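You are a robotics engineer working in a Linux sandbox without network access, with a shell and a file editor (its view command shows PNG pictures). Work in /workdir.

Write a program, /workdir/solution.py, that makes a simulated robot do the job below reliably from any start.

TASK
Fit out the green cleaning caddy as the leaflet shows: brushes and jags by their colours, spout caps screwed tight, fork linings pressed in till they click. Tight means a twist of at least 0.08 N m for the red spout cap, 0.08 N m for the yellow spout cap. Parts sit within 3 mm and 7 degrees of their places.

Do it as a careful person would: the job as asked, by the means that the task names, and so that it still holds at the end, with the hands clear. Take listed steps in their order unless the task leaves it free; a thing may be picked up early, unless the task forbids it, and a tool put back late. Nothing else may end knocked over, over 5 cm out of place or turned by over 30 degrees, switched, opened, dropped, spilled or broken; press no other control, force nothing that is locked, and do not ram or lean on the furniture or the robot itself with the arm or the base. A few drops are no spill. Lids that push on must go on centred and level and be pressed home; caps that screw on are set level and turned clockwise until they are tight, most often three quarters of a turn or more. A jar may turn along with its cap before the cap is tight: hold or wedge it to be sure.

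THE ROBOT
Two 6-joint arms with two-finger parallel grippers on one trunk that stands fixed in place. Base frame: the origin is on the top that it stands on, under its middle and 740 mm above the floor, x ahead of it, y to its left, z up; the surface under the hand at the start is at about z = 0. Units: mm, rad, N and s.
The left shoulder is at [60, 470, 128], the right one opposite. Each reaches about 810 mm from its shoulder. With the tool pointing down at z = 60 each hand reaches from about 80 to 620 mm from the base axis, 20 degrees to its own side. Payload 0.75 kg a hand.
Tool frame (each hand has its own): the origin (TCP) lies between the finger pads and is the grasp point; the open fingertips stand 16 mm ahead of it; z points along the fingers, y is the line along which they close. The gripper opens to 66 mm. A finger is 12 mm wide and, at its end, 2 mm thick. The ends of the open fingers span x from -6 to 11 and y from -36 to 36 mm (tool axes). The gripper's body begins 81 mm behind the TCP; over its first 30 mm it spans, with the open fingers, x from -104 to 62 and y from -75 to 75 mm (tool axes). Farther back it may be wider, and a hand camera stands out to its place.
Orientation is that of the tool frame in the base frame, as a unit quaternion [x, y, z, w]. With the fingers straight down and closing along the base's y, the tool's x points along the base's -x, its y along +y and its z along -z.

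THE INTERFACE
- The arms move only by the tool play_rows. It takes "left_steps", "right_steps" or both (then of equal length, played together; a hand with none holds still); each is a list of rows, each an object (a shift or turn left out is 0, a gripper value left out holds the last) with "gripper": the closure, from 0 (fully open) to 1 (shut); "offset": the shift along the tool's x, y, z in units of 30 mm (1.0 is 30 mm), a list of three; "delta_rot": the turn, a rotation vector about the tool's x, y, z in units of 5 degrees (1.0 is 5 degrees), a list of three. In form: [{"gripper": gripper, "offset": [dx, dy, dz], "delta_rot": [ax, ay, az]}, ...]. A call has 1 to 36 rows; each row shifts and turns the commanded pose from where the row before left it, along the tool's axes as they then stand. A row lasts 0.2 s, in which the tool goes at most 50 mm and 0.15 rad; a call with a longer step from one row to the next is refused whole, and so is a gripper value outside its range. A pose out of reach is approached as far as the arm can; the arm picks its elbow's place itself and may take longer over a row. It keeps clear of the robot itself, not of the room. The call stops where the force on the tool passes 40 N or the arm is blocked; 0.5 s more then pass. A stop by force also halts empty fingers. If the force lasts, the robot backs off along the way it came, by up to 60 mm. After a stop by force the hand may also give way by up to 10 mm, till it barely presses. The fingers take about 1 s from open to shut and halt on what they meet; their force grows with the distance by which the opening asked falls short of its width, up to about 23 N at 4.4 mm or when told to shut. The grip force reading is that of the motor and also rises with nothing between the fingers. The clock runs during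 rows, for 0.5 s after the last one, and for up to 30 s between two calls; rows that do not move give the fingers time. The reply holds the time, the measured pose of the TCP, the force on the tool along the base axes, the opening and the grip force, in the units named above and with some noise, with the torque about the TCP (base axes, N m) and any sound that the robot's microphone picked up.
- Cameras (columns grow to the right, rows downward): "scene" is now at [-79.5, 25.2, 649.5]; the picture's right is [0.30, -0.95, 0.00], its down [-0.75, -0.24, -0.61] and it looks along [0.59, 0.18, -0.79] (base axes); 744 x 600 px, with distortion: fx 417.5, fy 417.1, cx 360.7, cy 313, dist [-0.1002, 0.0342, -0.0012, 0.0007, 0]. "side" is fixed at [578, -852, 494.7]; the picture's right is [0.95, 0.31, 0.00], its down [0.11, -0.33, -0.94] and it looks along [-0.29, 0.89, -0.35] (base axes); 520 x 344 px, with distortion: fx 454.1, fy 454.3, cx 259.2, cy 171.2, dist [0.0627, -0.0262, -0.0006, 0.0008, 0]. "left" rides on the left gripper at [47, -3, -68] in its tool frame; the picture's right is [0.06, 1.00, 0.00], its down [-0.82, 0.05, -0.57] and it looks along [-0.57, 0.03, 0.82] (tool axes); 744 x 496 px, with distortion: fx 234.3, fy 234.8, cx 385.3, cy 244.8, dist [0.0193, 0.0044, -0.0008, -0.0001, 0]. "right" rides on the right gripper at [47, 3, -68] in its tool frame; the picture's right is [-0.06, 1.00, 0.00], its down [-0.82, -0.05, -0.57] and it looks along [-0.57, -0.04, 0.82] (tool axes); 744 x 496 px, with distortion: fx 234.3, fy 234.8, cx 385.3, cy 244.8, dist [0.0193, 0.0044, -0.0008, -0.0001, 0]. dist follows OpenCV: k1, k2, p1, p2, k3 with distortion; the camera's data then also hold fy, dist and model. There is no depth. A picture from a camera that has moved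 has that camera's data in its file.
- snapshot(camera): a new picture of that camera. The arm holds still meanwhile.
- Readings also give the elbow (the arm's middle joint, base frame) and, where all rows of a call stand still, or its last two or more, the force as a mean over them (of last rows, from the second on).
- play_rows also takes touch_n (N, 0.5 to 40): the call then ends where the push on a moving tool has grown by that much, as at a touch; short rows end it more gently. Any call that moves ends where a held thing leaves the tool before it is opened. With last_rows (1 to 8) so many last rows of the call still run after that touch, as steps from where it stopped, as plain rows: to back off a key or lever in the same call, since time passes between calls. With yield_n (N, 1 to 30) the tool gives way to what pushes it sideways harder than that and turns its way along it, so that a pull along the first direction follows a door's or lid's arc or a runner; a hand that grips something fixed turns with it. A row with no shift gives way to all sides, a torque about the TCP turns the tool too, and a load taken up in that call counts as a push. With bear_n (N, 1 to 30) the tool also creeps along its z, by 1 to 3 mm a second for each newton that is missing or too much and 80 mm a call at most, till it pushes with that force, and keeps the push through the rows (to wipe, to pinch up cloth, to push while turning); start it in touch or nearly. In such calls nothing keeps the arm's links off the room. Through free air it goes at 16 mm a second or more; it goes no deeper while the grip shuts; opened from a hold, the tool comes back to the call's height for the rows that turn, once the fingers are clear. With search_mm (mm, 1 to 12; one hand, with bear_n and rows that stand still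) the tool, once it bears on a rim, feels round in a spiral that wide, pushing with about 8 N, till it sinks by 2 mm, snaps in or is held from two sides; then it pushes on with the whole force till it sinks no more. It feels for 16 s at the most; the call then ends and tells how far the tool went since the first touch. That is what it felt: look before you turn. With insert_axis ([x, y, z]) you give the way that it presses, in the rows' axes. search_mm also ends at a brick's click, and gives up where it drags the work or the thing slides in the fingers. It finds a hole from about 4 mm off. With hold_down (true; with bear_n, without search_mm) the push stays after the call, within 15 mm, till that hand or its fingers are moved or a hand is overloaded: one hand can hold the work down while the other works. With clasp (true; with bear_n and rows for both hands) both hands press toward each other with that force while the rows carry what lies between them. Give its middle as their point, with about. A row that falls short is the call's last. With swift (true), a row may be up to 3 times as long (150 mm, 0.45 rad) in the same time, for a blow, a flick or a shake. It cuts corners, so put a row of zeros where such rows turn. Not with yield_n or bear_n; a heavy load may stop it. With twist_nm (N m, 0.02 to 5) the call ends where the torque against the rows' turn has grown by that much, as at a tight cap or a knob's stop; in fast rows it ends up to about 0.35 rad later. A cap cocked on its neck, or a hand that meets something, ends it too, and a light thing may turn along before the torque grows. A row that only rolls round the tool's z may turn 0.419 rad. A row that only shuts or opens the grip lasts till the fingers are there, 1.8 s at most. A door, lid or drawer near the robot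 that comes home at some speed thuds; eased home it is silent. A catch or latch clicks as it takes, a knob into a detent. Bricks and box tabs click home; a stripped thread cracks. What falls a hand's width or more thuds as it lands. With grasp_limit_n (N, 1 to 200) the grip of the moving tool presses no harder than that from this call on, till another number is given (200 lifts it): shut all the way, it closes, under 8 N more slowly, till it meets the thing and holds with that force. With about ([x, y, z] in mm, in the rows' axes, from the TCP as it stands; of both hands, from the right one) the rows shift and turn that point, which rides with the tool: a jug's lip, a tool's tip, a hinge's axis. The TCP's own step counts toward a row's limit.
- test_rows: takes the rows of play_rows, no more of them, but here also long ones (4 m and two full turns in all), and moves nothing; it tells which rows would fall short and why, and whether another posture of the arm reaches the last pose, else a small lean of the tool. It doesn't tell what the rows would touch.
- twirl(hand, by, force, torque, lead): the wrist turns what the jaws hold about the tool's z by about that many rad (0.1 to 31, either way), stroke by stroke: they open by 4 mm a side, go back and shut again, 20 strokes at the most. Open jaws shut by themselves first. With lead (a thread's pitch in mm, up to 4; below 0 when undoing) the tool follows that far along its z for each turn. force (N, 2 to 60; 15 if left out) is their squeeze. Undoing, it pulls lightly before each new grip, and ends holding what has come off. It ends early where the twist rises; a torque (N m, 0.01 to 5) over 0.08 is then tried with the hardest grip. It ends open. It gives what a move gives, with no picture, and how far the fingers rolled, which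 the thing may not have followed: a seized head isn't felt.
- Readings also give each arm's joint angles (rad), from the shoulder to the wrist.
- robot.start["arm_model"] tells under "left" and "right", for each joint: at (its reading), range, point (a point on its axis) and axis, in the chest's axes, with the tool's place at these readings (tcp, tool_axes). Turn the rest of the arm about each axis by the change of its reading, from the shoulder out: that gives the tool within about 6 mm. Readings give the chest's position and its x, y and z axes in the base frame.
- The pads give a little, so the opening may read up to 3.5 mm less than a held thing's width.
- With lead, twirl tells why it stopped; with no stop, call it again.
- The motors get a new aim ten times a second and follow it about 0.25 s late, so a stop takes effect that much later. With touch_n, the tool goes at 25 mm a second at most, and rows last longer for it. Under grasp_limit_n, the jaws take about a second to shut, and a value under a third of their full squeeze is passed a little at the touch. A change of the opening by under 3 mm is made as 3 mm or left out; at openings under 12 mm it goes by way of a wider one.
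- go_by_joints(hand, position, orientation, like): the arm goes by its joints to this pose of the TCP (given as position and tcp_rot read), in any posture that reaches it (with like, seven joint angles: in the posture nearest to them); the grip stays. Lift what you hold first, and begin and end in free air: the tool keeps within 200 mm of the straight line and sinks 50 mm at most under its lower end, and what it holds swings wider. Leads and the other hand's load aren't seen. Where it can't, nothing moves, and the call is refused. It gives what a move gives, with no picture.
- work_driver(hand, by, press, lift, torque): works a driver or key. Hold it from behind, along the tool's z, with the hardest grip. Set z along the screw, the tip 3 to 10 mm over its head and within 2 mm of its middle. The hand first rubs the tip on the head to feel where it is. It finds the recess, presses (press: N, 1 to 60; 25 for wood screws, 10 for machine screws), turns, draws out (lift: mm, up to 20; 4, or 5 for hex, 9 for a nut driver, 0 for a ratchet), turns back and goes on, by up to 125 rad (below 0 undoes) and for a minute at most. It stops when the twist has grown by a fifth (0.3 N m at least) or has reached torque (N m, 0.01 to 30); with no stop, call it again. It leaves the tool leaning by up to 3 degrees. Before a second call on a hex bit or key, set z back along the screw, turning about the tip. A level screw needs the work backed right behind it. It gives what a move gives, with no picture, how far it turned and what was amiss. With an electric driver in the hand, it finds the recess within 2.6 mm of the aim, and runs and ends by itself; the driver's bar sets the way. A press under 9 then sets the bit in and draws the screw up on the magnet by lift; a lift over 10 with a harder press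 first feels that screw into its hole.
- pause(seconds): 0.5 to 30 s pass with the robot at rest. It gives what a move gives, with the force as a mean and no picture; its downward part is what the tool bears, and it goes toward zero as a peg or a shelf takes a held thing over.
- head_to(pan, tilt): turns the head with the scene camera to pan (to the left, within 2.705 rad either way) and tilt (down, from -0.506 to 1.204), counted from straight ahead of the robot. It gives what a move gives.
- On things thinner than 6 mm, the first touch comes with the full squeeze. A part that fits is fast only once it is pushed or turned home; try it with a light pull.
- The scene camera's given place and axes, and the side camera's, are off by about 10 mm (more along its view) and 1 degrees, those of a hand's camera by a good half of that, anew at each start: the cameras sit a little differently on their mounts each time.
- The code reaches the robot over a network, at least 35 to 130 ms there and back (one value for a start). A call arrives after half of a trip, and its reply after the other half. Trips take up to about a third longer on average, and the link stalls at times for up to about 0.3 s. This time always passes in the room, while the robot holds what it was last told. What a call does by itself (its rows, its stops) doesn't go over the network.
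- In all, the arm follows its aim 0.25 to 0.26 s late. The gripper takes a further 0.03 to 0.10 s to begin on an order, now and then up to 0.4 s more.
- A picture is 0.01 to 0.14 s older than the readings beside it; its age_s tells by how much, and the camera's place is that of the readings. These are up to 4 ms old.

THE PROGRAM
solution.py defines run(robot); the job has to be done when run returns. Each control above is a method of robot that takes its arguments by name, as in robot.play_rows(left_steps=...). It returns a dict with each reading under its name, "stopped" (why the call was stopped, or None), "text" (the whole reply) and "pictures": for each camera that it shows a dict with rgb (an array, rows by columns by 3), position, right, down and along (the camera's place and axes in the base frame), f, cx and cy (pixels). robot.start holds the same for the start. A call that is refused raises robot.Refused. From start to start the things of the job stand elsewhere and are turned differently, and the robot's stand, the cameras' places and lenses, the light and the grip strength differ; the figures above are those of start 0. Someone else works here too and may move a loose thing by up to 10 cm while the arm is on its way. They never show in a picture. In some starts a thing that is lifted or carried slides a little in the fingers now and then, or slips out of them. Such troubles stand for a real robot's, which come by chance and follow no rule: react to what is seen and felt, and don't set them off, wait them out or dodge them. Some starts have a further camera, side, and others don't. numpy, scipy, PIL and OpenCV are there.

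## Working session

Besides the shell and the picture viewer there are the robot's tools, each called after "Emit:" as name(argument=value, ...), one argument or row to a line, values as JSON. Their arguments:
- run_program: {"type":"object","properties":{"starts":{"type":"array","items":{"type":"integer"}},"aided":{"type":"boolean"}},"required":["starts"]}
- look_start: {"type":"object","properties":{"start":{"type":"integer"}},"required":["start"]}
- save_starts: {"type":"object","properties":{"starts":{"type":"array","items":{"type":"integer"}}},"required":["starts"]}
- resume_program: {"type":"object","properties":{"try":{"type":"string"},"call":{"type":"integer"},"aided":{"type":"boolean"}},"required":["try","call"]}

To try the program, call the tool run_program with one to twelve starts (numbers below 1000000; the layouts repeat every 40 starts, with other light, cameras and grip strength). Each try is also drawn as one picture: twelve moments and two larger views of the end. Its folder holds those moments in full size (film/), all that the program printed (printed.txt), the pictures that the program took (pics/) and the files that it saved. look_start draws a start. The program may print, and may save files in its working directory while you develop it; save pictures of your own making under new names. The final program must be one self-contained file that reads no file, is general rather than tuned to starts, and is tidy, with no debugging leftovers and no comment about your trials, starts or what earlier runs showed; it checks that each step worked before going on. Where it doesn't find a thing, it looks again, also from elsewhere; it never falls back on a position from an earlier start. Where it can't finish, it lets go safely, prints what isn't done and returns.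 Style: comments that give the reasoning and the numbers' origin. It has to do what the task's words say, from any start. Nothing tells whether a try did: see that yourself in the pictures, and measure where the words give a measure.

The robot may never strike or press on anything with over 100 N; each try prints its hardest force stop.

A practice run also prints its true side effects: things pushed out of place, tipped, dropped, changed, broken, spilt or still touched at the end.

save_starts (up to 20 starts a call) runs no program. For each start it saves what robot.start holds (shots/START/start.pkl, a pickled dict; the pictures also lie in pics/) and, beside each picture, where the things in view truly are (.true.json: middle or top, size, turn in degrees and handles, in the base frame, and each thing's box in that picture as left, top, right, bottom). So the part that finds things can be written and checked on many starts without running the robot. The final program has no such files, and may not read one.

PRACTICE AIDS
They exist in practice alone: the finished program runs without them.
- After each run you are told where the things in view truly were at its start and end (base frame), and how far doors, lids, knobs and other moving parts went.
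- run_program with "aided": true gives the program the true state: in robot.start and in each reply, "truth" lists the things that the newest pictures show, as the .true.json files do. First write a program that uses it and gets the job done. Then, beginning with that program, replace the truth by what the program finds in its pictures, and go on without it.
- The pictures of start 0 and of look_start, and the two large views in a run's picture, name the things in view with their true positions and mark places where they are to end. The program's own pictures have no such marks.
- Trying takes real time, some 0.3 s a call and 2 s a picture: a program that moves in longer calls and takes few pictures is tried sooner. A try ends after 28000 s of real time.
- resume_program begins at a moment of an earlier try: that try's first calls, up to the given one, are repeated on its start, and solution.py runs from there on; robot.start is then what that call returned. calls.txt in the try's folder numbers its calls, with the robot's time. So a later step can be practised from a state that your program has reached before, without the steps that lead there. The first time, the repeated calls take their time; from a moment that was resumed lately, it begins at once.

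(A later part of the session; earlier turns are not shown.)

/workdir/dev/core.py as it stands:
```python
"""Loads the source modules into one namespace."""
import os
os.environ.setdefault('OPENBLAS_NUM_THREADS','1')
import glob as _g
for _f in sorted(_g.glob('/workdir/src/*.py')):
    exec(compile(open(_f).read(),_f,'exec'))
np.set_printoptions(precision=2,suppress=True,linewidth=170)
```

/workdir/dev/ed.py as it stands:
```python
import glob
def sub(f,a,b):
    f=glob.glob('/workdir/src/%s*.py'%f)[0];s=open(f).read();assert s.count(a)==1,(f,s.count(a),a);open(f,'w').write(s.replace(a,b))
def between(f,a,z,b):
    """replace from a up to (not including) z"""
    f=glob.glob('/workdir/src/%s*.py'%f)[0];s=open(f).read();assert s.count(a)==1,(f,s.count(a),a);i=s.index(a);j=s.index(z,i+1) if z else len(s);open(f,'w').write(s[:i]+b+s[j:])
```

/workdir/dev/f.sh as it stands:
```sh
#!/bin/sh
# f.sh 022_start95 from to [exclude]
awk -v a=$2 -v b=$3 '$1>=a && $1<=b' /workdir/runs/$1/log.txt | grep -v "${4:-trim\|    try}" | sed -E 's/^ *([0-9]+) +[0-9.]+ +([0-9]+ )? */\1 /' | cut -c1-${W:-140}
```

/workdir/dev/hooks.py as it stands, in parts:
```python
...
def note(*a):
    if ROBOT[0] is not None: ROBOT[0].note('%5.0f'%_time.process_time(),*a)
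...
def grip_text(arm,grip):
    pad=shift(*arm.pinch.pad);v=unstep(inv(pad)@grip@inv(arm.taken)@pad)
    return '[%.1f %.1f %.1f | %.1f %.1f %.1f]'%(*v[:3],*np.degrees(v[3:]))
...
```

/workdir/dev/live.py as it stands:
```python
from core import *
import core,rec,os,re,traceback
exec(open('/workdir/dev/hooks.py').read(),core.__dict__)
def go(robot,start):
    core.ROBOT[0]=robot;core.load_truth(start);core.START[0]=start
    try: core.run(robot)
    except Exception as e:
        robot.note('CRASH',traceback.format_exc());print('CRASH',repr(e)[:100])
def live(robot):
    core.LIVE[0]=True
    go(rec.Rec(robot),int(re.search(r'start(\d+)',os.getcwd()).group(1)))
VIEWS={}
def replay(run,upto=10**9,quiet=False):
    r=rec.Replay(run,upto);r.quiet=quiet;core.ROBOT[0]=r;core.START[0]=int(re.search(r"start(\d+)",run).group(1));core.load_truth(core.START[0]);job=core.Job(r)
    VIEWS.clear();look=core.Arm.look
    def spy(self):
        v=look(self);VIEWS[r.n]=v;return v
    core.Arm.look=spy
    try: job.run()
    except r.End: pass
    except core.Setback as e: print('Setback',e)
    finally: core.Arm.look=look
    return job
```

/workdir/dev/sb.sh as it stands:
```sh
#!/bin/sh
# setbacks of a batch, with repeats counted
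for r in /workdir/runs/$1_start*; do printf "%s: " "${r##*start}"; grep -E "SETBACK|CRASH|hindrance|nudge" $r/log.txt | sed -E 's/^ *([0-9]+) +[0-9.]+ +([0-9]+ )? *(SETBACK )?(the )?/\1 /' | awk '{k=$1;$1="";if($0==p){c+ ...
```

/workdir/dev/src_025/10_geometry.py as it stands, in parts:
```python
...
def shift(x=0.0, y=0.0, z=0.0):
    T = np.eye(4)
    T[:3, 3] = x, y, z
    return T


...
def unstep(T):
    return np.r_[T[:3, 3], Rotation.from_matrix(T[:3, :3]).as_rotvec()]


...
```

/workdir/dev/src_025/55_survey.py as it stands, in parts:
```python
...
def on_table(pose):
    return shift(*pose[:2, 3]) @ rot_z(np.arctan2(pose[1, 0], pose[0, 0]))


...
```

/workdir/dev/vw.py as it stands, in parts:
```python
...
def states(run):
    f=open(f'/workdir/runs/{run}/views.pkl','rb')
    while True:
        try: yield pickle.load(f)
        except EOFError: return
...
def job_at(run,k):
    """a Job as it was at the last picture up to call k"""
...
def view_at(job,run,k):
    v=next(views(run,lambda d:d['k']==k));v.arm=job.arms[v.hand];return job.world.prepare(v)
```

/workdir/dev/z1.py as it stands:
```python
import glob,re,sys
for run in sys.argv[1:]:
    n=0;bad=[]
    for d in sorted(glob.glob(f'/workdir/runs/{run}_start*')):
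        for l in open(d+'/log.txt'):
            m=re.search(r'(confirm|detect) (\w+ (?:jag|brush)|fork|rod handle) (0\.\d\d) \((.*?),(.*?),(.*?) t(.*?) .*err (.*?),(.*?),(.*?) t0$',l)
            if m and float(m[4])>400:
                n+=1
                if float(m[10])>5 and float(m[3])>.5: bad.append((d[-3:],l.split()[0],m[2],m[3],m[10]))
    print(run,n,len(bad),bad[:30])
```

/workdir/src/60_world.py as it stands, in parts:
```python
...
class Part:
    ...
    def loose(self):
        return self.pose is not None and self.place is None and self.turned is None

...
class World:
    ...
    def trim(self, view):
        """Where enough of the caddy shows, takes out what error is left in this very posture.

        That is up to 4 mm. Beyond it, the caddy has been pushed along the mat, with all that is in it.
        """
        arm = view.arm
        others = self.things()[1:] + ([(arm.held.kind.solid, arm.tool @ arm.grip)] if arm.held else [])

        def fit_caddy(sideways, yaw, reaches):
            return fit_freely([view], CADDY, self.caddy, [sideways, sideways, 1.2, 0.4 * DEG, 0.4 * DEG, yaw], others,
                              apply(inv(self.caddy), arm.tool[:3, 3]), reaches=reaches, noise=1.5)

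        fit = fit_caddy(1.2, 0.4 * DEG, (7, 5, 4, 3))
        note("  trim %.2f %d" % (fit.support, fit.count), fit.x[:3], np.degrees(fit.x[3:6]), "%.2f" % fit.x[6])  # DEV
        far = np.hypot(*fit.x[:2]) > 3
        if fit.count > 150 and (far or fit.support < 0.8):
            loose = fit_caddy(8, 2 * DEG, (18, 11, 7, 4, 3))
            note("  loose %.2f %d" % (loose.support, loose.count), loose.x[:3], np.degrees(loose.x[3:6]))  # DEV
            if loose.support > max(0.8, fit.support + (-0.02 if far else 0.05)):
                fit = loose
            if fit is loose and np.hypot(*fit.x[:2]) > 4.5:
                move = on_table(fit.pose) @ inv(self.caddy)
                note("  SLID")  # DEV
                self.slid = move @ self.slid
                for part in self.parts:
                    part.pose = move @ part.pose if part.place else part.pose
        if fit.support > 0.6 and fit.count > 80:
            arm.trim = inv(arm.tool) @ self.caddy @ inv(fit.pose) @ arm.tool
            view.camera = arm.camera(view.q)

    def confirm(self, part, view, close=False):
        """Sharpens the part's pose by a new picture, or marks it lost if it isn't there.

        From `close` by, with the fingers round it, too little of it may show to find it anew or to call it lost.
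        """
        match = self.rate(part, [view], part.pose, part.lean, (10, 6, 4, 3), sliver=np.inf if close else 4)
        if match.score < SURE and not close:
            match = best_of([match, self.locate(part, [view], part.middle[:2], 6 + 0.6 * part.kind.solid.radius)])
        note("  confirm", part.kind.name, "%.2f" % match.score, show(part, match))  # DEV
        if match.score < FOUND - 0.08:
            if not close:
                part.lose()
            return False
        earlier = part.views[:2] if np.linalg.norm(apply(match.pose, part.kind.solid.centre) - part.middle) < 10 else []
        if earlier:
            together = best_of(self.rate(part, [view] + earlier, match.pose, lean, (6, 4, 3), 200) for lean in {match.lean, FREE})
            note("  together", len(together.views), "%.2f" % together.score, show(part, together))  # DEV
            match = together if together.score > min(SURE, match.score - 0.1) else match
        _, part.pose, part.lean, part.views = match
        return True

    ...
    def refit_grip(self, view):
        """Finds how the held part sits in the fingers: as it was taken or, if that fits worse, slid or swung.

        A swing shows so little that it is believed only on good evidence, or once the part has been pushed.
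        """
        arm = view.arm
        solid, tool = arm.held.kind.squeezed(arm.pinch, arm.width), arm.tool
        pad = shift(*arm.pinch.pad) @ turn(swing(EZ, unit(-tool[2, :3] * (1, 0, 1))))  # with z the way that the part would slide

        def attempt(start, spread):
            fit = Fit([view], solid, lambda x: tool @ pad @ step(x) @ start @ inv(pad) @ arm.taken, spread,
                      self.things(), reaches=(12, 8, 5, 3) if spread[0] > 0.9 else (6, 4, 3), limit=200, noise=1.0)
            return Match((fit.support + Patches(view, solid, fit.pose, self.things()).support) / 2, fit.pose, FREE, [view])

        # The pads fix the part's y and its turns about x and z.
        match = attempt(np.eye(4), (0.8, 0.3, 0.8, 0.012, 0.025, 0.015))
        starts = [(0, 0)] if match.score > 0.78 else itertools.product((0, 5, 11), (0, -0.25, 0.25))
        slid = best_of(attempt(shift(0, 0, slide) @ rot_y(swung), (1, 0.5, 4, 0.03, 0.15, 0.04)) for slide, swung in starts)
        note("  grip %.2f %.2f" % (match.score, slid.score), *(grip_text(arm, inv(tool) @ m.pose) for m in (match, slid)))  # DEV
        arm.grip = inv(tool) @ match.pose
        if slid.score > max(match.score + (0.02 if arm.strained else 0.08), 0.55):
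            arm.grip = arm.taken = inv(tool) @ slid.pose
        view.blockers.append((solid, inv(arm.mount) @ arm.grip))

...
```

```bash
cd /workdir/dev; python3 - <<'E'
from ed import *
between('60',"""            if loose.support > max(0.8, fit.support + (-0.02 if far else 0.05)):""","""        if fit.support > 0.6 and fit.count > 80:""",
"""            level = np.hypot(*loose.x[3:5]) < 1.2 * DEG  # if not, it has caught the wrong one of a rail's close lines
            if level and loose.support > max(0.8, fit.support + (-0.02 if far else 0.05)):
                if np.hypot(*loose.x[:2]) > 4.5 and (loose.support > 0.93 or fit.support < 0.5):
                    note("  SLID")  # DEV
                    self.follow_caddy(on_table(loose.pose) @ inv(self.caddy))
                fit = loose
""")
sub('60',"""    def confirm(self, part, view, close=False):""","""    def follow_caddy(self, move):
        self.slid = move @ self.slid
        for part in self.parts:
            if part.place:
                part.pose = move @ part.pose

    def confirm(self, part, view, close=False):""")
sub('60',"That is up to 4 mm. Beyond it, the caddy has been pushed along the mat, with all that is in it.","That is up to 4 mm. If it is plainly more, the caddy has been pushed along the mat, with all that is in it.")
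sub('60',"itertools.product((0, 5, 11), (0, -0.25, 0.25))","itertools.product((0, 5, 11, 19), (0, -0.25, 0.25))")
E
cat > t3.py <<'E'
"""re-run refit_grip on recorded held views"""
from vw import *
import core,glob
def redo(run,k):
    job=job_at(run,k);W=job.world;v=view_at(job,run,k);a=v.arm
    prev=[d for d in states(run) if d['k']<k][-1]
    core.ROBOT[0].quiet=False
    return job,v,a
job,v,a=redo('028_start141',627)
# as taken: from the pick
print(core.grip_text(a,a.grip))
T=job_at('028_start141',627).arms['left']
pad=shift(*a.pinch.pad)
W=job.world
g=[g for g in FORK.grasps if g.pinch.point==(0,0,83)]
a.taken=a.grip=min((inv(x.tool)@t for x in g for t in FORK.turns),key=lambda G:np.linalg.norm(unstep(inv(G)@a.grip)*(1,1,1,100,100,100)))
v.blockers=v.blockers[:1];W.refit_grip(v)
E
python3 t3.py
```

```text
[-1.5 0.1 0.6 | 0.1 -0.8 1.1]
 627    0.0     1   grip 0.40 0.59 [0.2 0.2 0.5 | -0.3 -0.3 0.1] [-0.2 -0.9 16.7 | -0.5 6.3 1.4]
```

```bash
cd /workdir/dev; W=150 ./f.sh 028_start141 776 1010 'trim\|    try\|feel\|confirm\|together'; W=150 ./f.sh 028_start141 779 842 'trim\|    try' | grep feel | head -24
```

```text
776 carry True (310.8,81.5,20.1 t0.0 a0 y0.4) (308.3,81.5,113.0 t29.3 a0 y0.4)
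779 grip 0.73 0.90 [2.1 0.0 1.5 | -0.3 -1.2 -0.0] [1.5 0.1 10.3 | -0.1 -0.9 0.2]
838 down False [4.8 3.7 33.8 | -1.2 -0.8 0.9] [2.  1.5 2.3]
841 grip 0.59 0.80 [-0.1 -0.0 -0.2 | 0.0 5.4 -0.9] [-1.2 0.0 -1.2 | 0.7 16.2 -0.4]
905 down False [8.8 0.6 31.6 | -1.0 -0.9 0.7] [2.8 0.6 1.8]
908 grip 0.75 0.93 [0.1 0.2 0.4 | 1.0 3.2 -0.7] [-1.2 -0.1 -0.2 | 0.4 20.4 0.5]
915 SHORT left hand would fall short: row 1, 2 (row 1: the arm would meet the robot's body; short by 6.0 mm and 0.14 rad; no clear posture reaches the
915 SETBACK the arm can't go that way
916 REFUSED go_by_joints it found no way there; nothing moved
916 SETBACK it found no way there; nothing moved
919 grip 0.77 0.78 [-0.2 -0.0 0.1 | -0.1 0.4 0.0] [-0.3 -0.0 0.1 | -0.0 0.4 0.0]
925 released [-1.5 2.4 1.7 | -0.2 -1.0 0.2]
928 loose 0.89 153 [-0.24  0.64  0.11] [-0.03 -0.37 -0.19]
928 pick fork left 5.6 (135.0,136.8,49.7 t56.4 a-134 y-133.9) (0, 0, 83) 38.0 skew0
932 pick fork left 3.0 (134.6,138.6,48.7 t57.0 a-132 y-132.3) (0, 0, 83) 38.0 skew0
937 at part [0.9 -1.8 1.4 | 0.6 0.5 0.2]
938 shifted [-0.5 1.1 -0.9 | 0.4 0.5 0.1]
941 shut 15.2 of 16.0 [1.3 0.9 -0.1 | 0.4 -0.5 -0.3]
943 carry True (310.8,81.5,20.1 t0.0 a0 y-179.6) (302.7,81.4,110.2 t29.5 a0 y-179.6)
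946 grip 0.75 0.76 [0.2 -0.1 -0.1 | -0.0 0.2 0.0] [1.0 -0.0 0.3 | -0.3 1.5 0.0]
969 down True [-1.6 -1.3 0.3 | -0.1 -0.0 -0.2] [ 0.3 -3.3  3.9]
971 released [0.0 -0.1 -0.1 | 0.0 0.0 -0.0]
974 inspect 0.68 [0.1 0.8 0.5 | 0.5 -0.3 -0.2] (309.8,78.2,90.6 t0.6 a-122 y179.8) err 0.8,-0.8,0.6 t0
974 ===== left lining
974 pick fork lining left 5.5 (373.4,568.5,31.4 t31.1 a157 y-22.0) (0, 0, 32) 66.0 skew0
978 pick fork lining left 4.9 (373.9,569.6,30.0 t31.7 a158 y-21.8) (0, 0, 32) 66.0 skew0
983 at part [-0.6 0.7 -0.7 | 0.1 -0.1 0.0]
984 shifted [0.1 0.2 -0.1 | -0.1 -0.0 -0.1]
985 shut 47.2 of 50.2 [1.1 -0.3 0.1 | 0.1 -0.0 -0.0]
987 carry False (275.0,570.0,12.0 t0.0 a0 y-120.0) (280.8,566.6,51.8 t59.9 a149 y150.0)
990 grip 0.91 0.91 [-0.1 0.1 -1.0 | 0.8 -2.0 -0.2] [-0.0 0.1 -1.2 | 0.8 -2.4 -0.2]
996 released [0.1 -0.0 0.3 | 0.0 0.0 0.0]
999 pick fork lining left 0.5 (274.6,574.4,35.1 t1.1 a147 y61.0) (0, 0, 14) 47.0 skew0
1003 pick fork lining left -0.7 (276.8,573.2,35.7 t0.6 a140 y60.9) (0, 0, 14) 47.0 skew0
1008 at part [-0.9 -0.3 -0.3 | -0.1 -0.2 -0.1]
1009 shifted [-0.9 0.1 0.9 | 0.3 -0.2 0.1]
783 feel r0.0 level 42.0 [-0.41  0.37 41.96] [ 0.8 -2.5  5.7]
784 feel r0.0 level 43.5 [-0.71  0.67 41.96] [-1.7  2.7 -1.5]
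785 feel r1.0 level 41.0 [ 0.65 -0.55 41.61] [0.4 0.3 2.4]
786 feel r1.4 level 40.3 [ 0.68 -0.11 41.65] [ 1.8 -4.8  2.5]
787 feel r1.8 level 39.6 [-1.95  1.07 42.05] [ 0.   2.2 -1.2]
788 feel r2.2 level 37.3 [ 2.64  0.31 41.26] [ 1.3 -4.7  1.9]
789 feel r2.6 level 36.4 [ 0.92  1.03 41.21] [0.3 1.9 2.3]
790 feel r3.0 level 35.6 [ 1.77  0.74 40.63] [ 0.9 -5.1  3.3]
791 feel r3.4 level 35.3 [-1.35  1.81 40.99] [-0.2  4.1  2.8]
792 feel r3.8 level 34.7 [ 1.59  0.49 39.69] [ 2.1 -6.3  3.3]
793 feel r4.2 level 34.4 [-2.26  2.58 39.75] [0.1 2.1 2. ]
794 feel r4.6 level 33.5 [ 4.51 -1.15 37.26] [ 1.8 -4.3  3.4]
795 feel r0.0 level 33.0 [ 4.46 -0.31 37.31] [ 1.1 -1.4  4.9]
796 feel r1.0 level 33.4 [ 4.93  0.41 37.15] [ 2.7 -0.4  3.4]
797 feel r1.4 level 33.1 [ 4.74  0.25 37.16] [ 0.7 -3.6  3.8]
798 feel r1.8 level 33.0 [ 3.31  1.32 37.06] [0.6 1.9 2. ]
799 feel r2.2 level 32.1 [ 5.86 -0.53 35.89] [ 1.4 -2.5  4. ]
800 feel r2.6 level 32.1 [ 3.82  1.36 36.85] [-0.3  3.1  1.4]
801 feel r3.0 level 31.0 [ 7.61 -0.55 35.26] [ 1.6 -3.9  5.1]
802 feel r3.4 level 31.4 [ 3.09  1.6  36.95] [-1.6  3.1  3.7]
803 feel r3.8 level 31.3 [ 7.2   0.61 35.4 ] [ 3.4 -4.2  3.1]
804 feel r0.0 level 30.5 [ 7.9   1.14 35.4 ] [ 3.5 -5.   7.3]
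805 feel r1.0 level 32.0 [ 7.81  1.35 35.35] [ 2.6 -1.9  3.1]
806 feel r1.4 level 31.6 [ 6.36  1.34 35.57] [ 2.5 -3.6  5.4]
```

```bash
cd /workdir/dev; cat only.json tests.json; cat ../solution.py; python3 -c "import core"; df -h /workdir | tail -1; du -sh ../runs
```

```text
{}
{}
import sys
sys.path.insert(0,'/workdir/dev')
import live
def run(robot): live.live(robot)
/dev/vda        252G   19G   63G  23% /
16G	../runs
```

Emit:
run_program(
  starts=[144,145,146,147,148,149,150,151,152,153,154,155],
  aided=true,
)

```text
start 144: the program ran to its end; ended at 1469 s after 1053 calls; force stops 0; side effects: none; picture: runs/031_start144/film.png
truly, at the start (base frame, mm): caddy fork middle [445.0, 425.0, 85.0], turned -90.0 degrees; caddy fork middle [445.0, 495.0, 85.0], turned -90.0 degrees; three colour tip block middle [233.0, 525.0, 32.0], turned -58.0 degrees; red bore brush middle [455.0, 162.0, 56.0], turned -90.0 degrees; yellow bore brush middle [455.0, 330.0, 56.0], turned -90.0 degrees; blue bore brush middle [455.0, 106.0, 56.0], turned -90.0 degrees; red patch jag middle [455.0, 50.0, 47.0], turned -90.0 degrees; yellow patch jag middle [455.0, 218.0, 47.0], turned -90.0 degrees; blue patch jag middle [455.0, 274.0, 47.0], turned -90.0 degrees; square solvent bottle middle [474.0, -63.0, 55.0], turned 147.0 degrees; square oil bottle middle [549.0, -138.0, 40.0], turned 63.0 degrees; patch tin middle [182.0, -108.0, 23.0], turned 67.0 degrees; wooden rod handle middle [410.0, -205.0, 71.0], turned -90.0 degrees; brass rod guide middle [311.0, -207.0, 27.0], turned 36.0 degrees; orange fork lining middle [502.0, 574.0, 25.0], turned 2.0 degrees; orange fork lining middle [335.0, 510.0, 25.0], turned 1.0 degrees
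truly, at the end (base frame, mm): caddy fork middle [311.0, 352.0, 90.0], turned -90.0 degrees; caddy fork middle [310.0, 28.0, 90.0], turned 90.0 degrees; three colour tip block middle [279.0, 264.0, 42.0], turned -90.0 degrees; red bore brush middle [294.0, 299.0, 86.0], turned -83.0 degrees; yellow bore brush middle [294.0, 264.0, 86.0], turned 34.0 degrees; blue bore brush middle [294.0, 229.0, 86.0], turned 101.0 degrees; red patch jag middle [264.0, 299.0, 77.0], turned -14.0 degrees; yellow patch jag middle [264.0, 264.0, 77.0], turned -148.0 degrees; blue patch jag middle [264.0, 229.0, 77.0], turned 51.0 degrees; square solvent bottle middle [348.0, 150.0, 61.0], turned -91.0 degrees; square oil bottle middle [280.0, 88.0, 58.0], turned -89.0 degrees; patch tin middle [275.0, 161.0, 43.0], turned 8.0 degrees; wooden rod handle middle [353.0, 295.0, 75.0], turned -76.0 degrees; brass rod guide middle [353.0, 235.0, 57.0], turned -171.0 degrees; orange fork lining middle [310.0, 28.0, 142.0], turned -90.0 degrees; orange fork lining middle [311.0, 352.0, 142.0], turned 90.0 degrees
The caddy is fitted out.

start 145: the program ran to its end; ended at 1196 s after 881 calls; force stops 0; side effects: none; picture: runs/031_start145/film.png
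truly, at the start (base frame, mm): caddy fork middle [445.0, 525.0, 85.0], turned -90.0 degrees; caddy fork middle [445.0, 595.0, 85.0], turned -90.0 degrees; three colour tip block middle [203.0, 635.0, 32.0], turned 116.0 degrees; red bore brush middle [455.0, 262.0, 56.0], turned -90.0 degrees; yellow bore brush middle [455.0, 430.0, 56.0], turned -90.0 degrees; blue bore brush middle [455.0, 206.0, 56.0], turned -90.0 degrees; red patch jag middle [455.0, 150.0, 47.0], turned -90.0 degrees; yellow patch jag middle [455.0, 318.0, 47.0], turned -90.0 degrees; blue patch jag middle [455.0, 374.0, 47.0], turned -90.0 degrees; square solvent bottle middle [260.0, -56.0, 55.0], turned 131.0 degrees; square oil bottle middle [399.0, -48.0, 52.0], turned -122.0 degrees; patch tin middle [218.0, 60.0, 27.0], turned 103.0 degrees; wooden rod handle middle [410.0, -105.0, 71.0], turned -90.0 degrees; brass rod guide middle [551.0, 50.0, 15.0], turned 46.0 degrees; orange fork lining middle [455.0, 680.0, 34.0], turned -90.0 degrees; orange fork lining middle [370.0, 680.0, 34.0], turned -90.0 degrees
truly, at the end (base frame, mm): caddy fork middle [311.0, 452.0, 90.0], turned -90.0 degrees; caddy fork middle [310.0, 128.0, 90.0], turned -90.0 degrees; three colour tip block middle [279.0, 364.0, 42.0], turned -90.0 degrees; red bore brush middle [294.0, 399.0, 86.0], turned -36.0 degrees; yellow bore brush middle [294.0, 364.0, 86.0], turned 46.0 degrees; blue bore brush middle [293.0, 329.0, 86.0], turned 75.0 degrees; red patch jag middle [264.0, 399.0, 77.0], turned -70.0 degrees; yellow patch jag middle [264.0, 364.0, 77.0], turned 62.0 degrees; blue patch jag middle [264.0, 329.0, 77.0], turned 147.0 degrees; square solvent bottle middle [348.0, 250.0, 61.0], turned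 -178.0 degrees; square oil bottle middle [280.0, 188.0, 58.0], turned -92.0 degrees; patch tin middle [273.0, 263.0, 43.0], turned 172.0 degrees; wooden rod handle middle [353.0, 394.0, 75.0], turned 52.0 degrees; brass rod guide middle [352.0, 335.0, 57.0], turned 114.0 degrees; orange fork lining middle [310.0, 128.0, 142.0], turned -90.0 degrees; orange fork lining middle [311.0, 452.0, 142.0], turned -90.0 degrees
The caddy is fitted out.

start 146: the program ran to its end; ended at 1259 s after 937 calls; force stops 0; side effects: none; picture: runs/031_start146/film.png
truly, at the start (base frame, mm): caddy fork middle [445.0, 525.0, 85.0], turned -90.0 degrees; caddy fork middle [445.0, 595.0, 85.0], turned -90.0 degrees; three colour tip block middle [229.0, 636.0, 32.0], turned 158.0 degrees; red bore brush middle [455.0, 262.0, 56.0], turned -90.0 degrees; yellow bore brush middle [455.0, 430.0, 56.0], turned -90.0 degrees; blue bore brush middle [455.0, 206.0, 56.0], turned -90.0 degrees; red patch jag middle [455.0, 150.0, 47.0], turned -90.0 degrees; yellow patch jag middle [455.0, 318.0, 47.0], turned -90.0 degrees; blue patch jag middle [455.0, 374.0, 47.0], turned -90.0 degrees; square solvent bottle middle [414.0, 47.0, 55.0], turned -168.0 degrees; square oil bottle middle [540.0, 34.0, 40.0], turned -158.0 degrees; patch tin middle [170.0, 255.0, 21.0], turned -63.0 degrees; wooden rod handle middle [410.0, -105.0, 71.0], turned -90.0 degrees; brass rod guide middle [213.0, 25.0, 27.0], turned -21.0 degrees; orange fork lining middle [504.0, 649.0, 25.0], turned 25.0 degrees; orange fork lining middle [361.0, 665.0, 25.0], turned -44.0 degrees
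truly, at the end (base frame, mm): caddy fork middle [310.0, 452.0, 90.0], turned -90.0 degrees; caddy fork middle [310.0, 128.0, 90.0], turned -90.0 degrees; three colour tip block middle [279.0, 365.0, 42.0], turned -90.0 degrees; red bore brush middle [294.0, 401.0, 86.0], turned 133.0 degrees; yellow bore brush middle [294.0, 365.0, 86.0], turned 38.0 degrees; blue bore brush middle [294.0, 331.0, 86.0], turned 98.0 degrees; red patch jag middle [264.0, 401.0, 77.0], turned -62.0 degrees; yellow patch jag middle [263.0, 365.0, 77.0], turned 131.0 degrees; blue patch jag middle [264.0, 331.0, 77.0], turned -17.0 degrees; square solvent bottle middle [348.0, 250.0, 61.0], turned -90.0 degrees; square oil bottle middle [280.0, 188.0, 58.0], turned -2.0 degrees; patch tin middle [273.0, 261.0, 43.0], turned 141.0 degrees; wooden rod handle middle [353.0, 395.0, 75.0], turned 92.0 degrees; brass rod guide middle [352.0, 335.0, 57.0], turned 49.0 degrees; orange fork lining middle [310.0, 128.0, 142.0], turned -91.0 degrees; orange fork lining middle [310.0, 452.0, 142.0], turned 90.0 degrees
The caddy is fitted out.

start 147: the program ran to its end; ended at 1453 s after 1007 calls; force stops 0; side effects: none; picture: runs/031_start147/film.png
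truly, at the start (base frame, mm): caddy fork middle [445.0, 425.0, 85.0], turned -90.0 degrees; caddy fork middle [445.0, 495.0, 85.0], turned -90.0 degrees; three colour tip block middle [167.0, 229.0, 27.0], turned -101.0 degrees; red bore brush middle [455.0, 162.0, 56.0], turned -90.0 degrees; yellow bore brush middle [455.0, 330.0, 56.0], turned -90.0 degrees; blue bore brush middle [455.0, 106.0, 56.0], turned -90.0 degrees; red patch jag middle [455.0, 50.0, 47.0], turned -90.0 degrees; yellow patch jag middle [455.0, 218.0, 47.0], turned -90.0 degrees; blue patch jag middle [455.0, 274.0, 47.0], turned -90.0 degrees; square solvent bottle middle [466.0, -65.0, 55.0], turned 14.0 degrees; square oil bottle middle [435.0, -1.0, 52.0], turned -50.0 degrees; patch tin middle [187.0, -126.0, 25.0], turned 75.0 degrees; wooden rod handle middle [410.0, -205.0, 71.0], turned -90.0 degrees; brass rod guide middle [491.0, 7.0, 27.0], turned -81.0 degrees; orange fork lining middle [471.0, 558.0, 25.0], turned -164.0 degrees; orange fork lining middle [338.0, 524.0, 25.0], turned 155.0 degrees
truly, at the end (base frame, mm): caddy fork middle [311.0, 352.0, 90.0], turned -90.0 degrees; caddy fork middle [311.0, 28.0, 90.0], turned 90.0 degrees; three colour tip block middle [279.0, 264.0, 42.0], turned -90.0 degrees; red bore brush middle [294.0, 299.0, 86.0], turned -78.0 degrees; yellow bore brush middle [294.0, 264.0, 86.0], turned 59.0 degrees; blue bore brush middle [294.0, 229.0, 86.0], turned 110.0 degrees; red patch jag middle [264.0, 299.0, 77.0], turned -52.0 degrees; yellow patch jag middle [264.0, 264.0, 77.0], turned 5.0 degrees; blue patch jag middle [264.0, 229.0, 77.0], turned 54.0 degrees; square solvent bottle middle [348.0, 150.0, 61.0], turned -88.0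 degrees; square oil bottle middle [280.0, 88.0, 58.0], turned -1.0 degrees; patch tin middle [273.0, 161.0, 43.0], turned 66.0 degrees; wooden rod handle middle [352.0, 295.0, 75.0], turned -81.0 degrees; brass rod guide middle [353.0, 235.0, 57.0], turned 25.0 degrees; orange fork lining middle [311.0, 28.0, 142.0], turned -90.0 degrees; orange fork lining middle [311.0, 352.0, 142.0], turned -90.0 degrees
The caddy is fitted out.

start 148: the program ran to its end; ended at 1359 s after 1007 calls; force stops 0; side effects: none; picture: runs/031_start148/film.png
truly, at the start (base frame, mm): caddy fork middle [445.0, 525.0, 85.0], turned -90.0 degrees; caddy fork middle [445.0, 595.0, 85.0], turned -90.0 degrees; three colour tip block middle [170.0, 597.0, 28.0], turned 123.0 degrees; red bore brush middle [455.0, 262.0, 56.0], turned -90.0 degrees; yellow bore brush middle [455.0, 430.0, 56.0], turned -90.0 degrees; blue bore brush middle [455.0, 206.0, 56.0], turned -90.0 degrees; red patch jag middle [455.0, 150.0, 47.0], turned -90.0 degrees; yellow patch jag middle [455.0, 318.0, 47.0], turned -90.0 degrees; blue patch jag middle [455.0, 374.0, 47.0], turned -90.0 degrees; square solvent bottle middle [531.0, -100.0, 43.0], turned 95.0 degrees; square oil bottle middle [478.0, 66.0, 52.0], turned 173.0 degrees; patch tin middle [226.0, -38.0, 27.0], turned 23.0 degrees; wooden rod handle middle [410.0, -105.0, 71.0], turned -90.0 degrees; brass rod guide middle [323.0, -19.0, 27.0], turned 97.0 degrees; orange fork lining middle [475.0, 687.0, 25.0], turned 65.0 degrees; orange fork lining middle [329.0, 688.0, 25.0], turned 22.0 degrees
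truly, at the end (base frame, mm): caddy fork middle [309.0, 452.0, 90.0], turned -90.0 degrees; caddy fork middle [310.0, 128.0, 90.0], turned -90.0 degrees; three colour tip block middle [277.0, 364.0, 42.0], turned -90.0 degrees; red bore brush middle [292.0, 399.0, 86.0], turned -91.0 degrees; yellow bore brush middle [292.0, 364.0, 86.0], turned 35.0 degrees; blue bore brush middle [292.0, 329.0, 86.0], turned 95.0 degrees; red patch jag middle [262.0, 399.0, 77.0], turned -75.0 degrees; yellow patch jag middle [262.0, 365.0, 77.0], turned -165.0 degrees; blue patch jag middle [263.0, 329.0, 77.0], turned -124.0 degrees; square solvent bottle middle [348.0, 250.0, 61.0], turned -91.0 degrees; square oil bottle middle [280.0, 188.0, 58.0], turned 179.0 degrees; patch tin middle [274.0, 261.0, 43.0], turned 100.0 degrees; wooden rod handle middle [352.0, 395.0, 75.0], turned 55.0 degrees; brass rod guide middle [352.0, 335.0, 57.0], turned 23.0 degrees; orange fork lining middle [310.0, 128.0, 142.0], turned 90.0 degrees; orange fork lining middle [309.0, 452.0, 142.0], turned -90.0 degrees
The caddy is fitted out.

start 149: the program ran to its end; ended at 1338 s after 994 calls; force stops 0; side effects: none; picture: runs/031_start149/film.png
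truly, at the start (base frame, mm): caddy fork middle [445.0, 525.0, 85.0], turned -90.0 degrees; caddy fork middle [445.0, 595.0, 85.0], turned -90.0 degrees; three colour tip block middle [170.0, 617.0, 28.0], turned 7.0 degrees; red bore brush middle [455.0, 262.0, 56.0], turned -90.0 degrees; yellow bore brush middle [455.0, 430.0, 56.0], turned -90.0 degrees; blue bore brush middle [455.0, 206.0, 56.0], turned -90.0 degrees; red patch jag middle [455.0, 150.0, 47.0], turned -90.0 degrees; yellow patch jag middle [455.0, 318.0, 47.0], turned -90.0 degrees; blue patch jag middle [455.0, 374.0, 47.0], turned -90.0 degrees; square solvent bottle middle [285.0, -64.0, 55.0], turned 6.0 degrees; square oil bottle middle [474.0, -50.0, 52.0], turned -146.0 degrees; patch tin middle [544.0, -47.0, 15.0], turned -88.0 degrees; wooden rod handle middle [410.0, -105.0, 71.0], turned -90.0 degrees; brass rod guide middle [167.0, 166.0, 15.0], turned 167.0 degrees; orange fork lining middle [488.0, 699.0, 25.0], turned 84.0 degrees; orange fork lining middle [332.0, 628.0, 25.0], turned 179.0 degrees
truly, at the end (base frame, mm): caddy fork middle [310.0, 451.0, 90.0], turned -90.0 degrees; caddy fork middle [311.0, 127.0, 90.0], turned -90.0 degrees; three colour tip block middle [279.0, 365.0, 42.0], turned -90.0 degrees; red bore brush middle [294.0, 400.0, 86.0], turned -86.0 degrees; yellow bore brush middle [294.0, 365.0, 86.0], turned 37.0 degrees; blue bore brush middle [293.0, 330.0, 86.0], turned 81.0 degrees; red patch jag middle [264.0, 399.0, 77.0], turned -58.0 degrees; yellow patch jag middle [264.0, 365.0, 77.0], turned -7.0 degrees; blue patch jag middle [264.0, 330.0, 77.0], turned 14.0 degrees; square solvent bottle middle [349.0, 250.0, 61.0], turned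 89.0 degrees; square oil bottle middle [281.0, 187.0, 58.0], turned -90.0 degrees; patch tin middle [274.0, 261.0, 43.0], turned -119.0 degrees; wooden rod handle middle [353.0, 395.0, 75.0], turned 90.0 degrees; brass rod guide middle [353.0, 334.0, 57.0], turned -157.0 degrees; orange fork lining middle [311.0, 127.0, 142.0], turned 90.0 degrees; orange fork lining middle [310.0, 451.0, 142.0], turned 90.0 degrees
The caddy is fitted out.

start 150: the program ran to its end; ended at 1463 s after 1059 calls; force stops 0; side effects: none; picture: runs/031_start150/film.png
truly, at the start (base frame, mm): caddy fork middle [445.0, 425.0, 85.0], turned -90.0 degrees; caddy fork middle [445.0, 495.0, 85.0], turned -90.0 degrees; three colour tip block middle [299.0, 464.0, 32.0], turned 141.0 degrees; red bore brush middle [455.0, 162.0, 56.0], turned -90.0 degrees; yellow bore brush middle [455.0, 330.0, 56.0], turned -90.0 degrees; blue bore brush middle [455.0, 106.0, 56.0], turned -90.0 degrees; red patch jag middle [455.0, 50.0, 47.0], turned -90.0 degrees; yellow patch jag middle [455.0, 218.0, 47.0], turned -90.0 degrees; blue patch jag middle [455.0, 274.0, 47.0], turned -90.0 degrees; square solvent bottle middle [577.0, -72.0, 22.0], turned 129.0 degrees; square oil bottle middle [275.0, -59.0, 52.0], turned 123.0 degrees; patch tin middle [181.0, 98.0, 23.0], turned -89.0 degrees; wooden rod handle middle [410.0, -205.0, 71.0], turned -90.0 degrees; brass rod guide middle [314.0, -146.0, 27.0], turned 37.0 degrees; orange fork lining middle [479.0, 582.0, 25.0], turned 133.0 degrees; orange fork lining middle [370.0, 580.0, 34.0], turned -90.0 degrees
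truly, at the end (base frame, mm): caddy fork middle [310.0, 352.0, 90.0], turned -90.0 degrees; caddy fork middle [310.0, 28.0, 90.0], turned -90.0 degrees; three colour tip block middle [279.0, 266.0, 42.0], turned -90.0 degrees; red bore brush middle [294.0, 301.0, 86.0], turned -79.0 degrees; yellow bore brush middle [294.0, 266.0, 86.0], turned 30.0 degrees; blue bore brush middle [294.0, 231.0, 86.0], turned 107.0 degrees; red patch jag middle [264.0, 301.0, 77.0], turned -54.0 degrees; yellow patch jag middle [264.0, 266.0, 77.0], turned 168.0 degrees; blue patch jag middle [263.0, 231.0, 77.0], turned 52.0 degrees; square solvent bottle middle [348.0, 150.0, 61.0], turned -91.0 degrees; square oil bottle middle [280.0, 88.0, 58.0], turned 179.0 degrees; patch tin middle [274.0, 162.0, 43.0], turned 93.0 degrees; wooden rod handle middle [352.0, 296.0, 75.0], turned -91.0 degrees; brass rod guide middle [353.0, 235.0, 57.0], turned 90.0 degrees; orange fork lining middle [310.0, 28.0, 142.0], turned 90.0 degrees; orange fork lining middle [310.0, 352.0, 142.0], turned -90.0 degrees
The caddy is fitted out.

start 151: the program ran to its end; ended at 1269 s after 932 calls; force stops 0; side effects: none; picture: runs/031_start151/film.png
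truly, at the start (base frame, mm): caddy fork middle [445.0, 425.0, 85.0], turned -90.0 degrees; caddy fork middle [445.0, 495.0, 85.0], turned -90.0 degrees; three colour tip block middle [297.0, 476.0, 32.0], turned -84.0 degrees; red bore brush middle [455.0, 162.0, 56.0], turned -90.0 degrees; yellow bore brush middle [455.0, 330.0, 56.0], turned -90.0 degrees; blue bore brush middle [455.0, 106.0, 56.0], turned -90.0 degrees; red patch jag middle [455.0, 50.0, 47.0], turned -90.0 degrees; yellow patch jag middle [455.0, 218.0, 47.0], turned -90.0 degrees; blue patch jag middle [455.0, 274.0, 47.0], turned -90.0 degrees; square solvent bottle middle [307.0, -50.0, 55.0], turned -73.0 degrees; square oil bottle middle [237.0, -130.0, 52.0], turned 61.0 degrees; patch tin middle [167.0, -6.0, 15.0], turned 156.0 degrees; wooden rod handle middle [410.0, -205.0, 71.0], turned -90.0 degrees; brass rod guide middle [453.0, -82.0, 27.0], turned -85.0 degrees; orange fork lining middle [475.0, 541.0, 25.0], turned -119.0 degrees; orange fork lining middle [370.0, 580.0, 34.0], turned -90.0 degrees
truly, at the end (base frame, mm): caddy fork middle [309.0, 351.0, 90.0], turned -90.0 degrees; caddy fork middle [310.0, 27.0, 90.0], turned 90.0 degrees; three colour tip block middle [277.0, 265.0, 42.0], turned -90.0 degrees; red bore brush middle [292.0, 299.0, 86.0], turned -78.0 degrees; yellow bore brush middle [292.0, 265.0, 86.0], turned -29.0 degrees; blue bore brush middle [292.0, 230.0, 86.0], turned 105.0 degrees; red patch jag middle [262.0, 299.0, 77.0], turned 105.0 degrees; yellow patch jag middle [263.0, 264.0, 77.0], turned -131.0 degrees; blue patch jag middle [262.0, 230.0, 77.0], turned -105.0 degrees; square solvent bottle middle [348.0, 150.0, 61.0],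 turned 1.0 degrees; square oil bottle middle [280.0, 88.0, 58.0], turned 89.0 degrees; patch tin middle [273.0, 162.0, 43.0], turned -53.0 degrees; wooden rod handle middle [352.0, 295.0, 75.0], turned -69.0 degrees; brass rod guide middle [352.0, 235.0, 57.0], turned -22.0 degrees; orange fork lining middle [310.0, 27.0, 142.0], turned -90.0 degrees; orange fork lining middle [309.0, 351.0, 142.0], turned -90.0 degrees
The caddy is fitted out.

start 152: the program ran to its end; ended at 1441 s after 1098 calls; force stops 0; side effects: none; picture: runs/031_start152/film.png
truly, at the start (base frame, mm): caddy fork middle [445.0, 425.0, 85.0], turned -90.0 degrees; caddy fork middle [445.0, 495.0, 85.0], turned -90.0 degrees; three colour tip block middle [335.0, 494.0, 32.0], turned 65.0 degrees; red bore brush middle [455.0, 162.0, 56.0], turned -90.0 degrees; yellow bore brush middle [455.0, 330.0, 56.0], turned -90.0 degrees; blue bore brush middle [455.0, 106.0, 56.0], turned -90.0 degrees; red patch jag middle [455.0, 50.0, 47.0], turned -90.0 degrees; yellow patch jag middle [455.0, 218.0, 47.0], turned -90.0 degrees; blue patch jag middle [455.0, 274.0, 47.0], turned -90.0 degrees; square solvent bottle middle [232.0, -161.0, 55.0], turned -138.0 degrees; square oil bottle middle [467.0, -203.0, 52.0], turned 93.0 degrees; patch tin middle [543.0, -157.0, 15.0], turned 165.0 degrees; wooden rod handle middle [410.0, -205.0, 71.0], turned -90.0 degrees; brass rod guide middle [518.0, -50.0, 15.0], turned 92.0 degrees; orange fork lining middle [455.0, 580.0, 34.0], turned -90.0 degrees; orange fork lining middle [370.0, 580.0, 34.0], turned -90.0 degrees
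truly, at the end (base frame, mm): caddy fork middle [311.0, 352.0, 90.0], turned -90.0 degrees; caddy fork middle [311.0, 28.0, 90.0], turned -90.0 degrees; three colour tip block middle [277.0, 264.0, 42.0], turned -90.0 degrees; red bore brush middle [293.0, 299.0, 86.0], turned -17.0 degrees; yellow bore brush middle [292.0, 264.0, 86.0], turned 67.0 degrees; blue bore brush middle [292.0, 229.0, 86.0], turned 106.0 degrees; red patch jag middle [263.0, 299.0, 77.0], turned -41.0 degrees; yellow patch jag middle [263.0, 264.0, 77.0], turned 151.0 degrees; blue patch jag middle [262.0, 230.0, 77.0], turned 3.0 degrees; square solvent bottle middle [348.0, 150.0, 61.0], turned -91.0 degrees; square oil bottle middle [281.0, 88.0, 58.0], turned 0.0 degrees; patch tin middle [275.0, 161.0, 43.0], turned -72.0 degrees; wooden rod handle middle [351.0, 295.0, 75.0], turned -101.0 degrees; brass rod guide middle [352.0, 235.0, 57.0], turned 7.0 degrees; orange fork lining middle [311.0, 28.0, 142.0], turned 90.0 degrees; orange fork lining middle [311.0, 352.0, 142.0], turned -90.0 degrees
The caddy is fitted out.

start 153: the program ran to its end; ended at 1423 s after 1078 calls; force stops 0; side effects: none; picture: runs/031_start153/film.png
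truly, at the start (base frame, mm): caddy fork middle [445.0, 525.0, 85.0], turned -90.0 degrees; caddy fork middle [445.0, 595.0, 85.0], turned -90.0 degrees; three colour tip block middle [264.0, 541.0, 32.0], turned -179.0 degrees; red bore brush middle [455.0, 262.0, 56.0], turned -90.0 degrees; yellow bore brush middle [455.0, 430.0, 56.0], turned -90.0 degrees; blue bore brush middle [455.0, 206.0, 56.0], turned -90.0 degrees; red patch jag middle [455.0, 150.0, 47.0], turned -90.0 degrees; yellow patch jag middle [455.0, 318.0, 47.0], turned -90.0 degrees; blue patch jag middle [455.0, 374.0, 47.0], turned -90.0 degrees; square solvent bottle middle [129.0, 188.0, 22.0], turned -180.0 degrees; square oil bottle middle [463.0, -101.0, 52.0], turned -127.0 degrees; patch tin middle [221.0, -98.0, 27.0], turned -104.0 degrees; wooden rod handle middle [410.0, -105.0, 71.0], turned -90.0 degrees; brass rod guide middle [548.0, 13.0, 15.0], turned -21.0 degrees; orange fork lining middle [455.0, 680.0, 34.0], turned -90.0 degrees; orange fork lining middle [340.0, 662.0, 25.0], turned -68.0 degrees
truly, at the end (base frame, mm): caddy fork middle [310.0, 452.0, 90.0], turned -90.0 degrees; caddy fork middle [310.0, 128.0, 90.0], turned -90.0 degrees; three colour tip block middle [279.0, 365.0, 42.0], turned -89.0 degrees; red bore brush middle [293.0, 400.0, 86.0], turned -66.0 degrees; yellow bore brush middle [294.0, 365.0, 86.0], turned 69.0 degrees; blue bore brush middle [294.0, 330.0, 86.0], turned 90.0 degrees; red patch jag middle [263.0, 400.0, 77.0], turned -58.0 degrees; yellow patch jag middle [264.0, 365.0, 77.0], turned -75.0 degrees; blue patch jag middle [264.0, 329.0, 77.0], turned -76.0 degrees; square solvent bottle middle [348.0, 250.0, 61.0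], turned -88.0 degrees; square oil bottle middle [281.0, 188.0, 58.0], turned -89.0 degrees; patch tin middle [273.0, 263.0, 43.0], turned 2.0 degrees; wooden rod handle middle [353.0, 394.0, 75.0], turned 97.0 degrees; brass rod guide middle [353.0, 335.0, 57.0], turned 17.0 degrees; orange fork lining middle [310.0, 128.0, 142.0], turned -90.0 degrees; orange fork lining middle [310.0, 452.0, 142.0], turned 89.0 degrees
The caddy is fitted out.

start 154: the program ran to its end; ended at 1283 s after 967 calls; force stops 0; side effects: none; picture: runs/031_start154/film.png
truly, at the start (base frame, mm): caddy fork middle [445.0, 525.0, 85.0], turned -90.0 degrees; caddy fork middle [445.0, 595.0, 85.0], turned -90.0 degrees; three colour tip block middle [175.0, 596.0, 29.0], turned -174.0 degrees; red bore brush middle [455.0, 262.0, 56.0], turned -90.0 degrees; yellow bore brush middle [455.0, 430.0, 56.0], turned -90.0 degrees; blue bore brush middle [455.0, 206.0, 56.0], turned -90.0 degrees; red patch jag middle [455.0, 150.0, 47.0], turned -90.0 degrees; yellow patch jag middle [455.0, 318.0, 47.0], turned -90.0 degrees; blue patch jag middle [455.0, 374.0, 47.0], turned -90.0 degrees; square solvent bottle middle [575.0, -77.0, 22.0], turned -156.0 degrees; square oil bottle middle [479.0, 11.0, 52.0], turned -81.0 degrees; patch tin middle [216.0, 40.0, 27.0], turned 111.0 degrees; wooden rod handle middle [410.0, -105.0, 71.0], turned -90.0 degrees; brass rod guide middle [215.0, -105.0, 27.0], turned 167.0 degrees; orange fork lining middle [455.0, 680.0, 34.0], turned -90.0 degrees; orange fork lining middle [362.0, 643.0, 25.0], turned -56.0 degrees
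truly, at the end (base frame, mm): caddy fork middle [310.0, 451.0, 90.0], turned -90.0 degrees; caddy fork middle [310.0, 127.0, 90.0], turned -90.0 degrees; three colour tip block middle [278.0, 364.0, 42.0], turned -90.0 degrees; red bore brush middle [293.0, 399.0, 86.0], turned 80.0 degrees; yellow bore brush middle [292.0, 364.0, 86.0], turned 43.0 degrees; blue bore brush middle [292.0, 330.0, 86.0], turned 88.0 degrees; red patch jag middle [262.0, 399.0, 77.0], turned -68.0 degrees; yellow patch jag middle [262.0, 364.0, 77.0], turned -164.0 degrees; blue patch jag middle [262.0, 329.0, 77.0], turned -125.0 degrees; square solvent bottle middle [348.0, 250.0, 61.0], turned 90.0 degrees; square oil bottle middle [280.0, 188.0, 58.0], turned -1.0 degrees; patch tin middle [273.0, 262.0, 43.0], turned -178.0 degrees; wooden rod handle middle [351.0, 394.0, 75.0], turned 91.0 degrees; brass rod guide middle [352.0, 335.0, 57.0], turned -83.0 degrees; orange fork lining middle [310.0, 127.0, 142.0], turned -90.0 degrees; orange fork lining middle [310.0, 451.0, 142.0], turned 90.0 degrees
The caddy is fitted out.

start 155: the program ran to its end; ended at 1222 s after 923 calls; force stops 0; side effects: none; picture: runs/031_start155/film.png
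truly, at the start (base frame, mm): caddy fork middle [445.0, 425.0, 85.0], turned -90.0 degrees; caddy fork middle [445.0, 495.0, 85.0], turned -90.0 degrees; three colour tip block middle [282.0, 444.0, 32.0], turned 119.0 degrees; red bore brush middle [455.0, 162.0, 56.0], turned -90.0 degrees; yellow bore brush middle [455.0, 330.0, 56.0], turned -90.0 degrees; blue bore brush middle [455.0, 106.0, 56.0], turned -90.0 degrees; red patch jag middle [455.0, 50.0, 47.0], turned -90.0 degrees; yellow patch jag middle [455.0, 218.0, 47.0], turned -90.0 degrees; blue patch jag middle [455.0, 274.0, 47.0], turned -90.0 degrees; square solvent bottle middle [97.0, -153.0, 22.0], turned -35.0 degrees; square oil bottle middle [282.0, -177.0, 52.0], turned 178.0 degrees; patch tin middle [179.0, 53.0, 22.0], turned 18.0 degrees; wooden rod handle middle [410.0, -205.0, 71.0], turned -90.0 degrees; brass rod guide middle [538.0, -105.0, 15.0], turned 24.0 degrees; orange fork lining middle [455.0, 580.0, 34.0], turned -90.0 degrees; orange fork lining middle [370.0, 580.0, 34.0], turned -90.0 degrees
truly, at the end (base frame, mm): caddy fork middle [310.0, 352.0, 90.0], turned -90.0 degrees; caddy fork middle [310.0, 28.0, 90.0], turned 90.0 degrees; three colour tip block middle [279.0, 264.0, 42.0], turned -90.0 degrees; red bore brush middle [294.0, 299.0, 86.0], turned -62.0 degrees; yellow bore brush middle [294.0, 264.0, 86.0], turned 49.0 degrees; blue bore brush middle [294.0, 229.0, 86.0], turned 104.0 degrees; red patch jag middle [264.0, 299.0, 77.0], turned -112.0 degrees; yellow patch jag middle [264.0, 264.0, 77.0], turned 66.0 degrees; blue patch jag middle [264.0, 229.0, 77.0], turned 47.0 degrees; square solvent bottle middle [348.0, 150.0, 61.0], turned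 -180.0 degrees; square oil bottle middle [280.0, 88.0, 58.0], turned 90.0 degrees; patch tin middle [274.0, 161.0, 43.0], turned -121.0 degrees; wooden rod handle middle [353.0, 295.0, 75.0], turned 180.0 degrees; brass rod guide middle [352.0, 235.0, 57.0], turned 150.0 degrees; orange fork lining middle [310.0, 28.0, 142.0], turned 90.0 degrees; orange fork lining middle [310.0, 352.0, 142.0], turned -90.0 degrees
The caddy is fitted out.
```

```bash
cd /workdir/dev; W=1500 ./sb.sh 031; python3 z1.py 031; grep -c SLID ../runs/031_*/log.txt | tr '\n' ' '; grep -h "STOP" ../runs/031_*/log.txt | grep -v twirl | cut -c1-120 | head -30
```

```text
144: 77 hindrance fork lining; 230 fingers did not get round the red jag; 476 oil bottle does not show between the fingers
145: 
146: 
147: 474 fingers did not get round the oil bottle
148: 84 fingers did not get round the tip block x2; 100 arm can't go that way
149: 
150: 118 brass guide is no longer where it was
151: 
152: 140 brass guide is no longer where it was; 155 fingers did not get round the brass guide
153: 88 tip block slipped out of the fingers x2; 855 right fork does not go in
154: 392 solvent bottle is no longer where it was; 530 red cap does not sit in its place
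155: 
031 327 0 []
../runs/031_start144/log.txt:0 ../runs/031_start145/log.txt:0 ../runs/031_start146/log.txt:0 ../runs/031_start147/log.txt:0 ../runs/031_start148/log.txt:0 ../runs/031_start149/log.txt:0 ../runs/031_start150/log.txt:0 ../runs/031_start151/log.txt:0 ../runs/031_start152/log.txt:0 ../runs/031_start153/log.txt:0 ../runs/031_start154/log.txt:0 ../runs/031_start155/log.txt:0  641  900.0 STOP play_rows stopped in row 1 (left hand): the held thing left the tool; the commanded pose is now the mea
 141  199.6 STOP play_rows stopped in row 4 (right hand): the force on the tool changed by as much as was asked; the com
  88  117.3 STOP play_rows stopped in row 5 (left hand): the held thing left the tool; the commanded pose is now the mea
 107  135.1 STOP play_rows stopped in row 5 (left hand): the held thing left the tool; the commanded pose is now the mea
```

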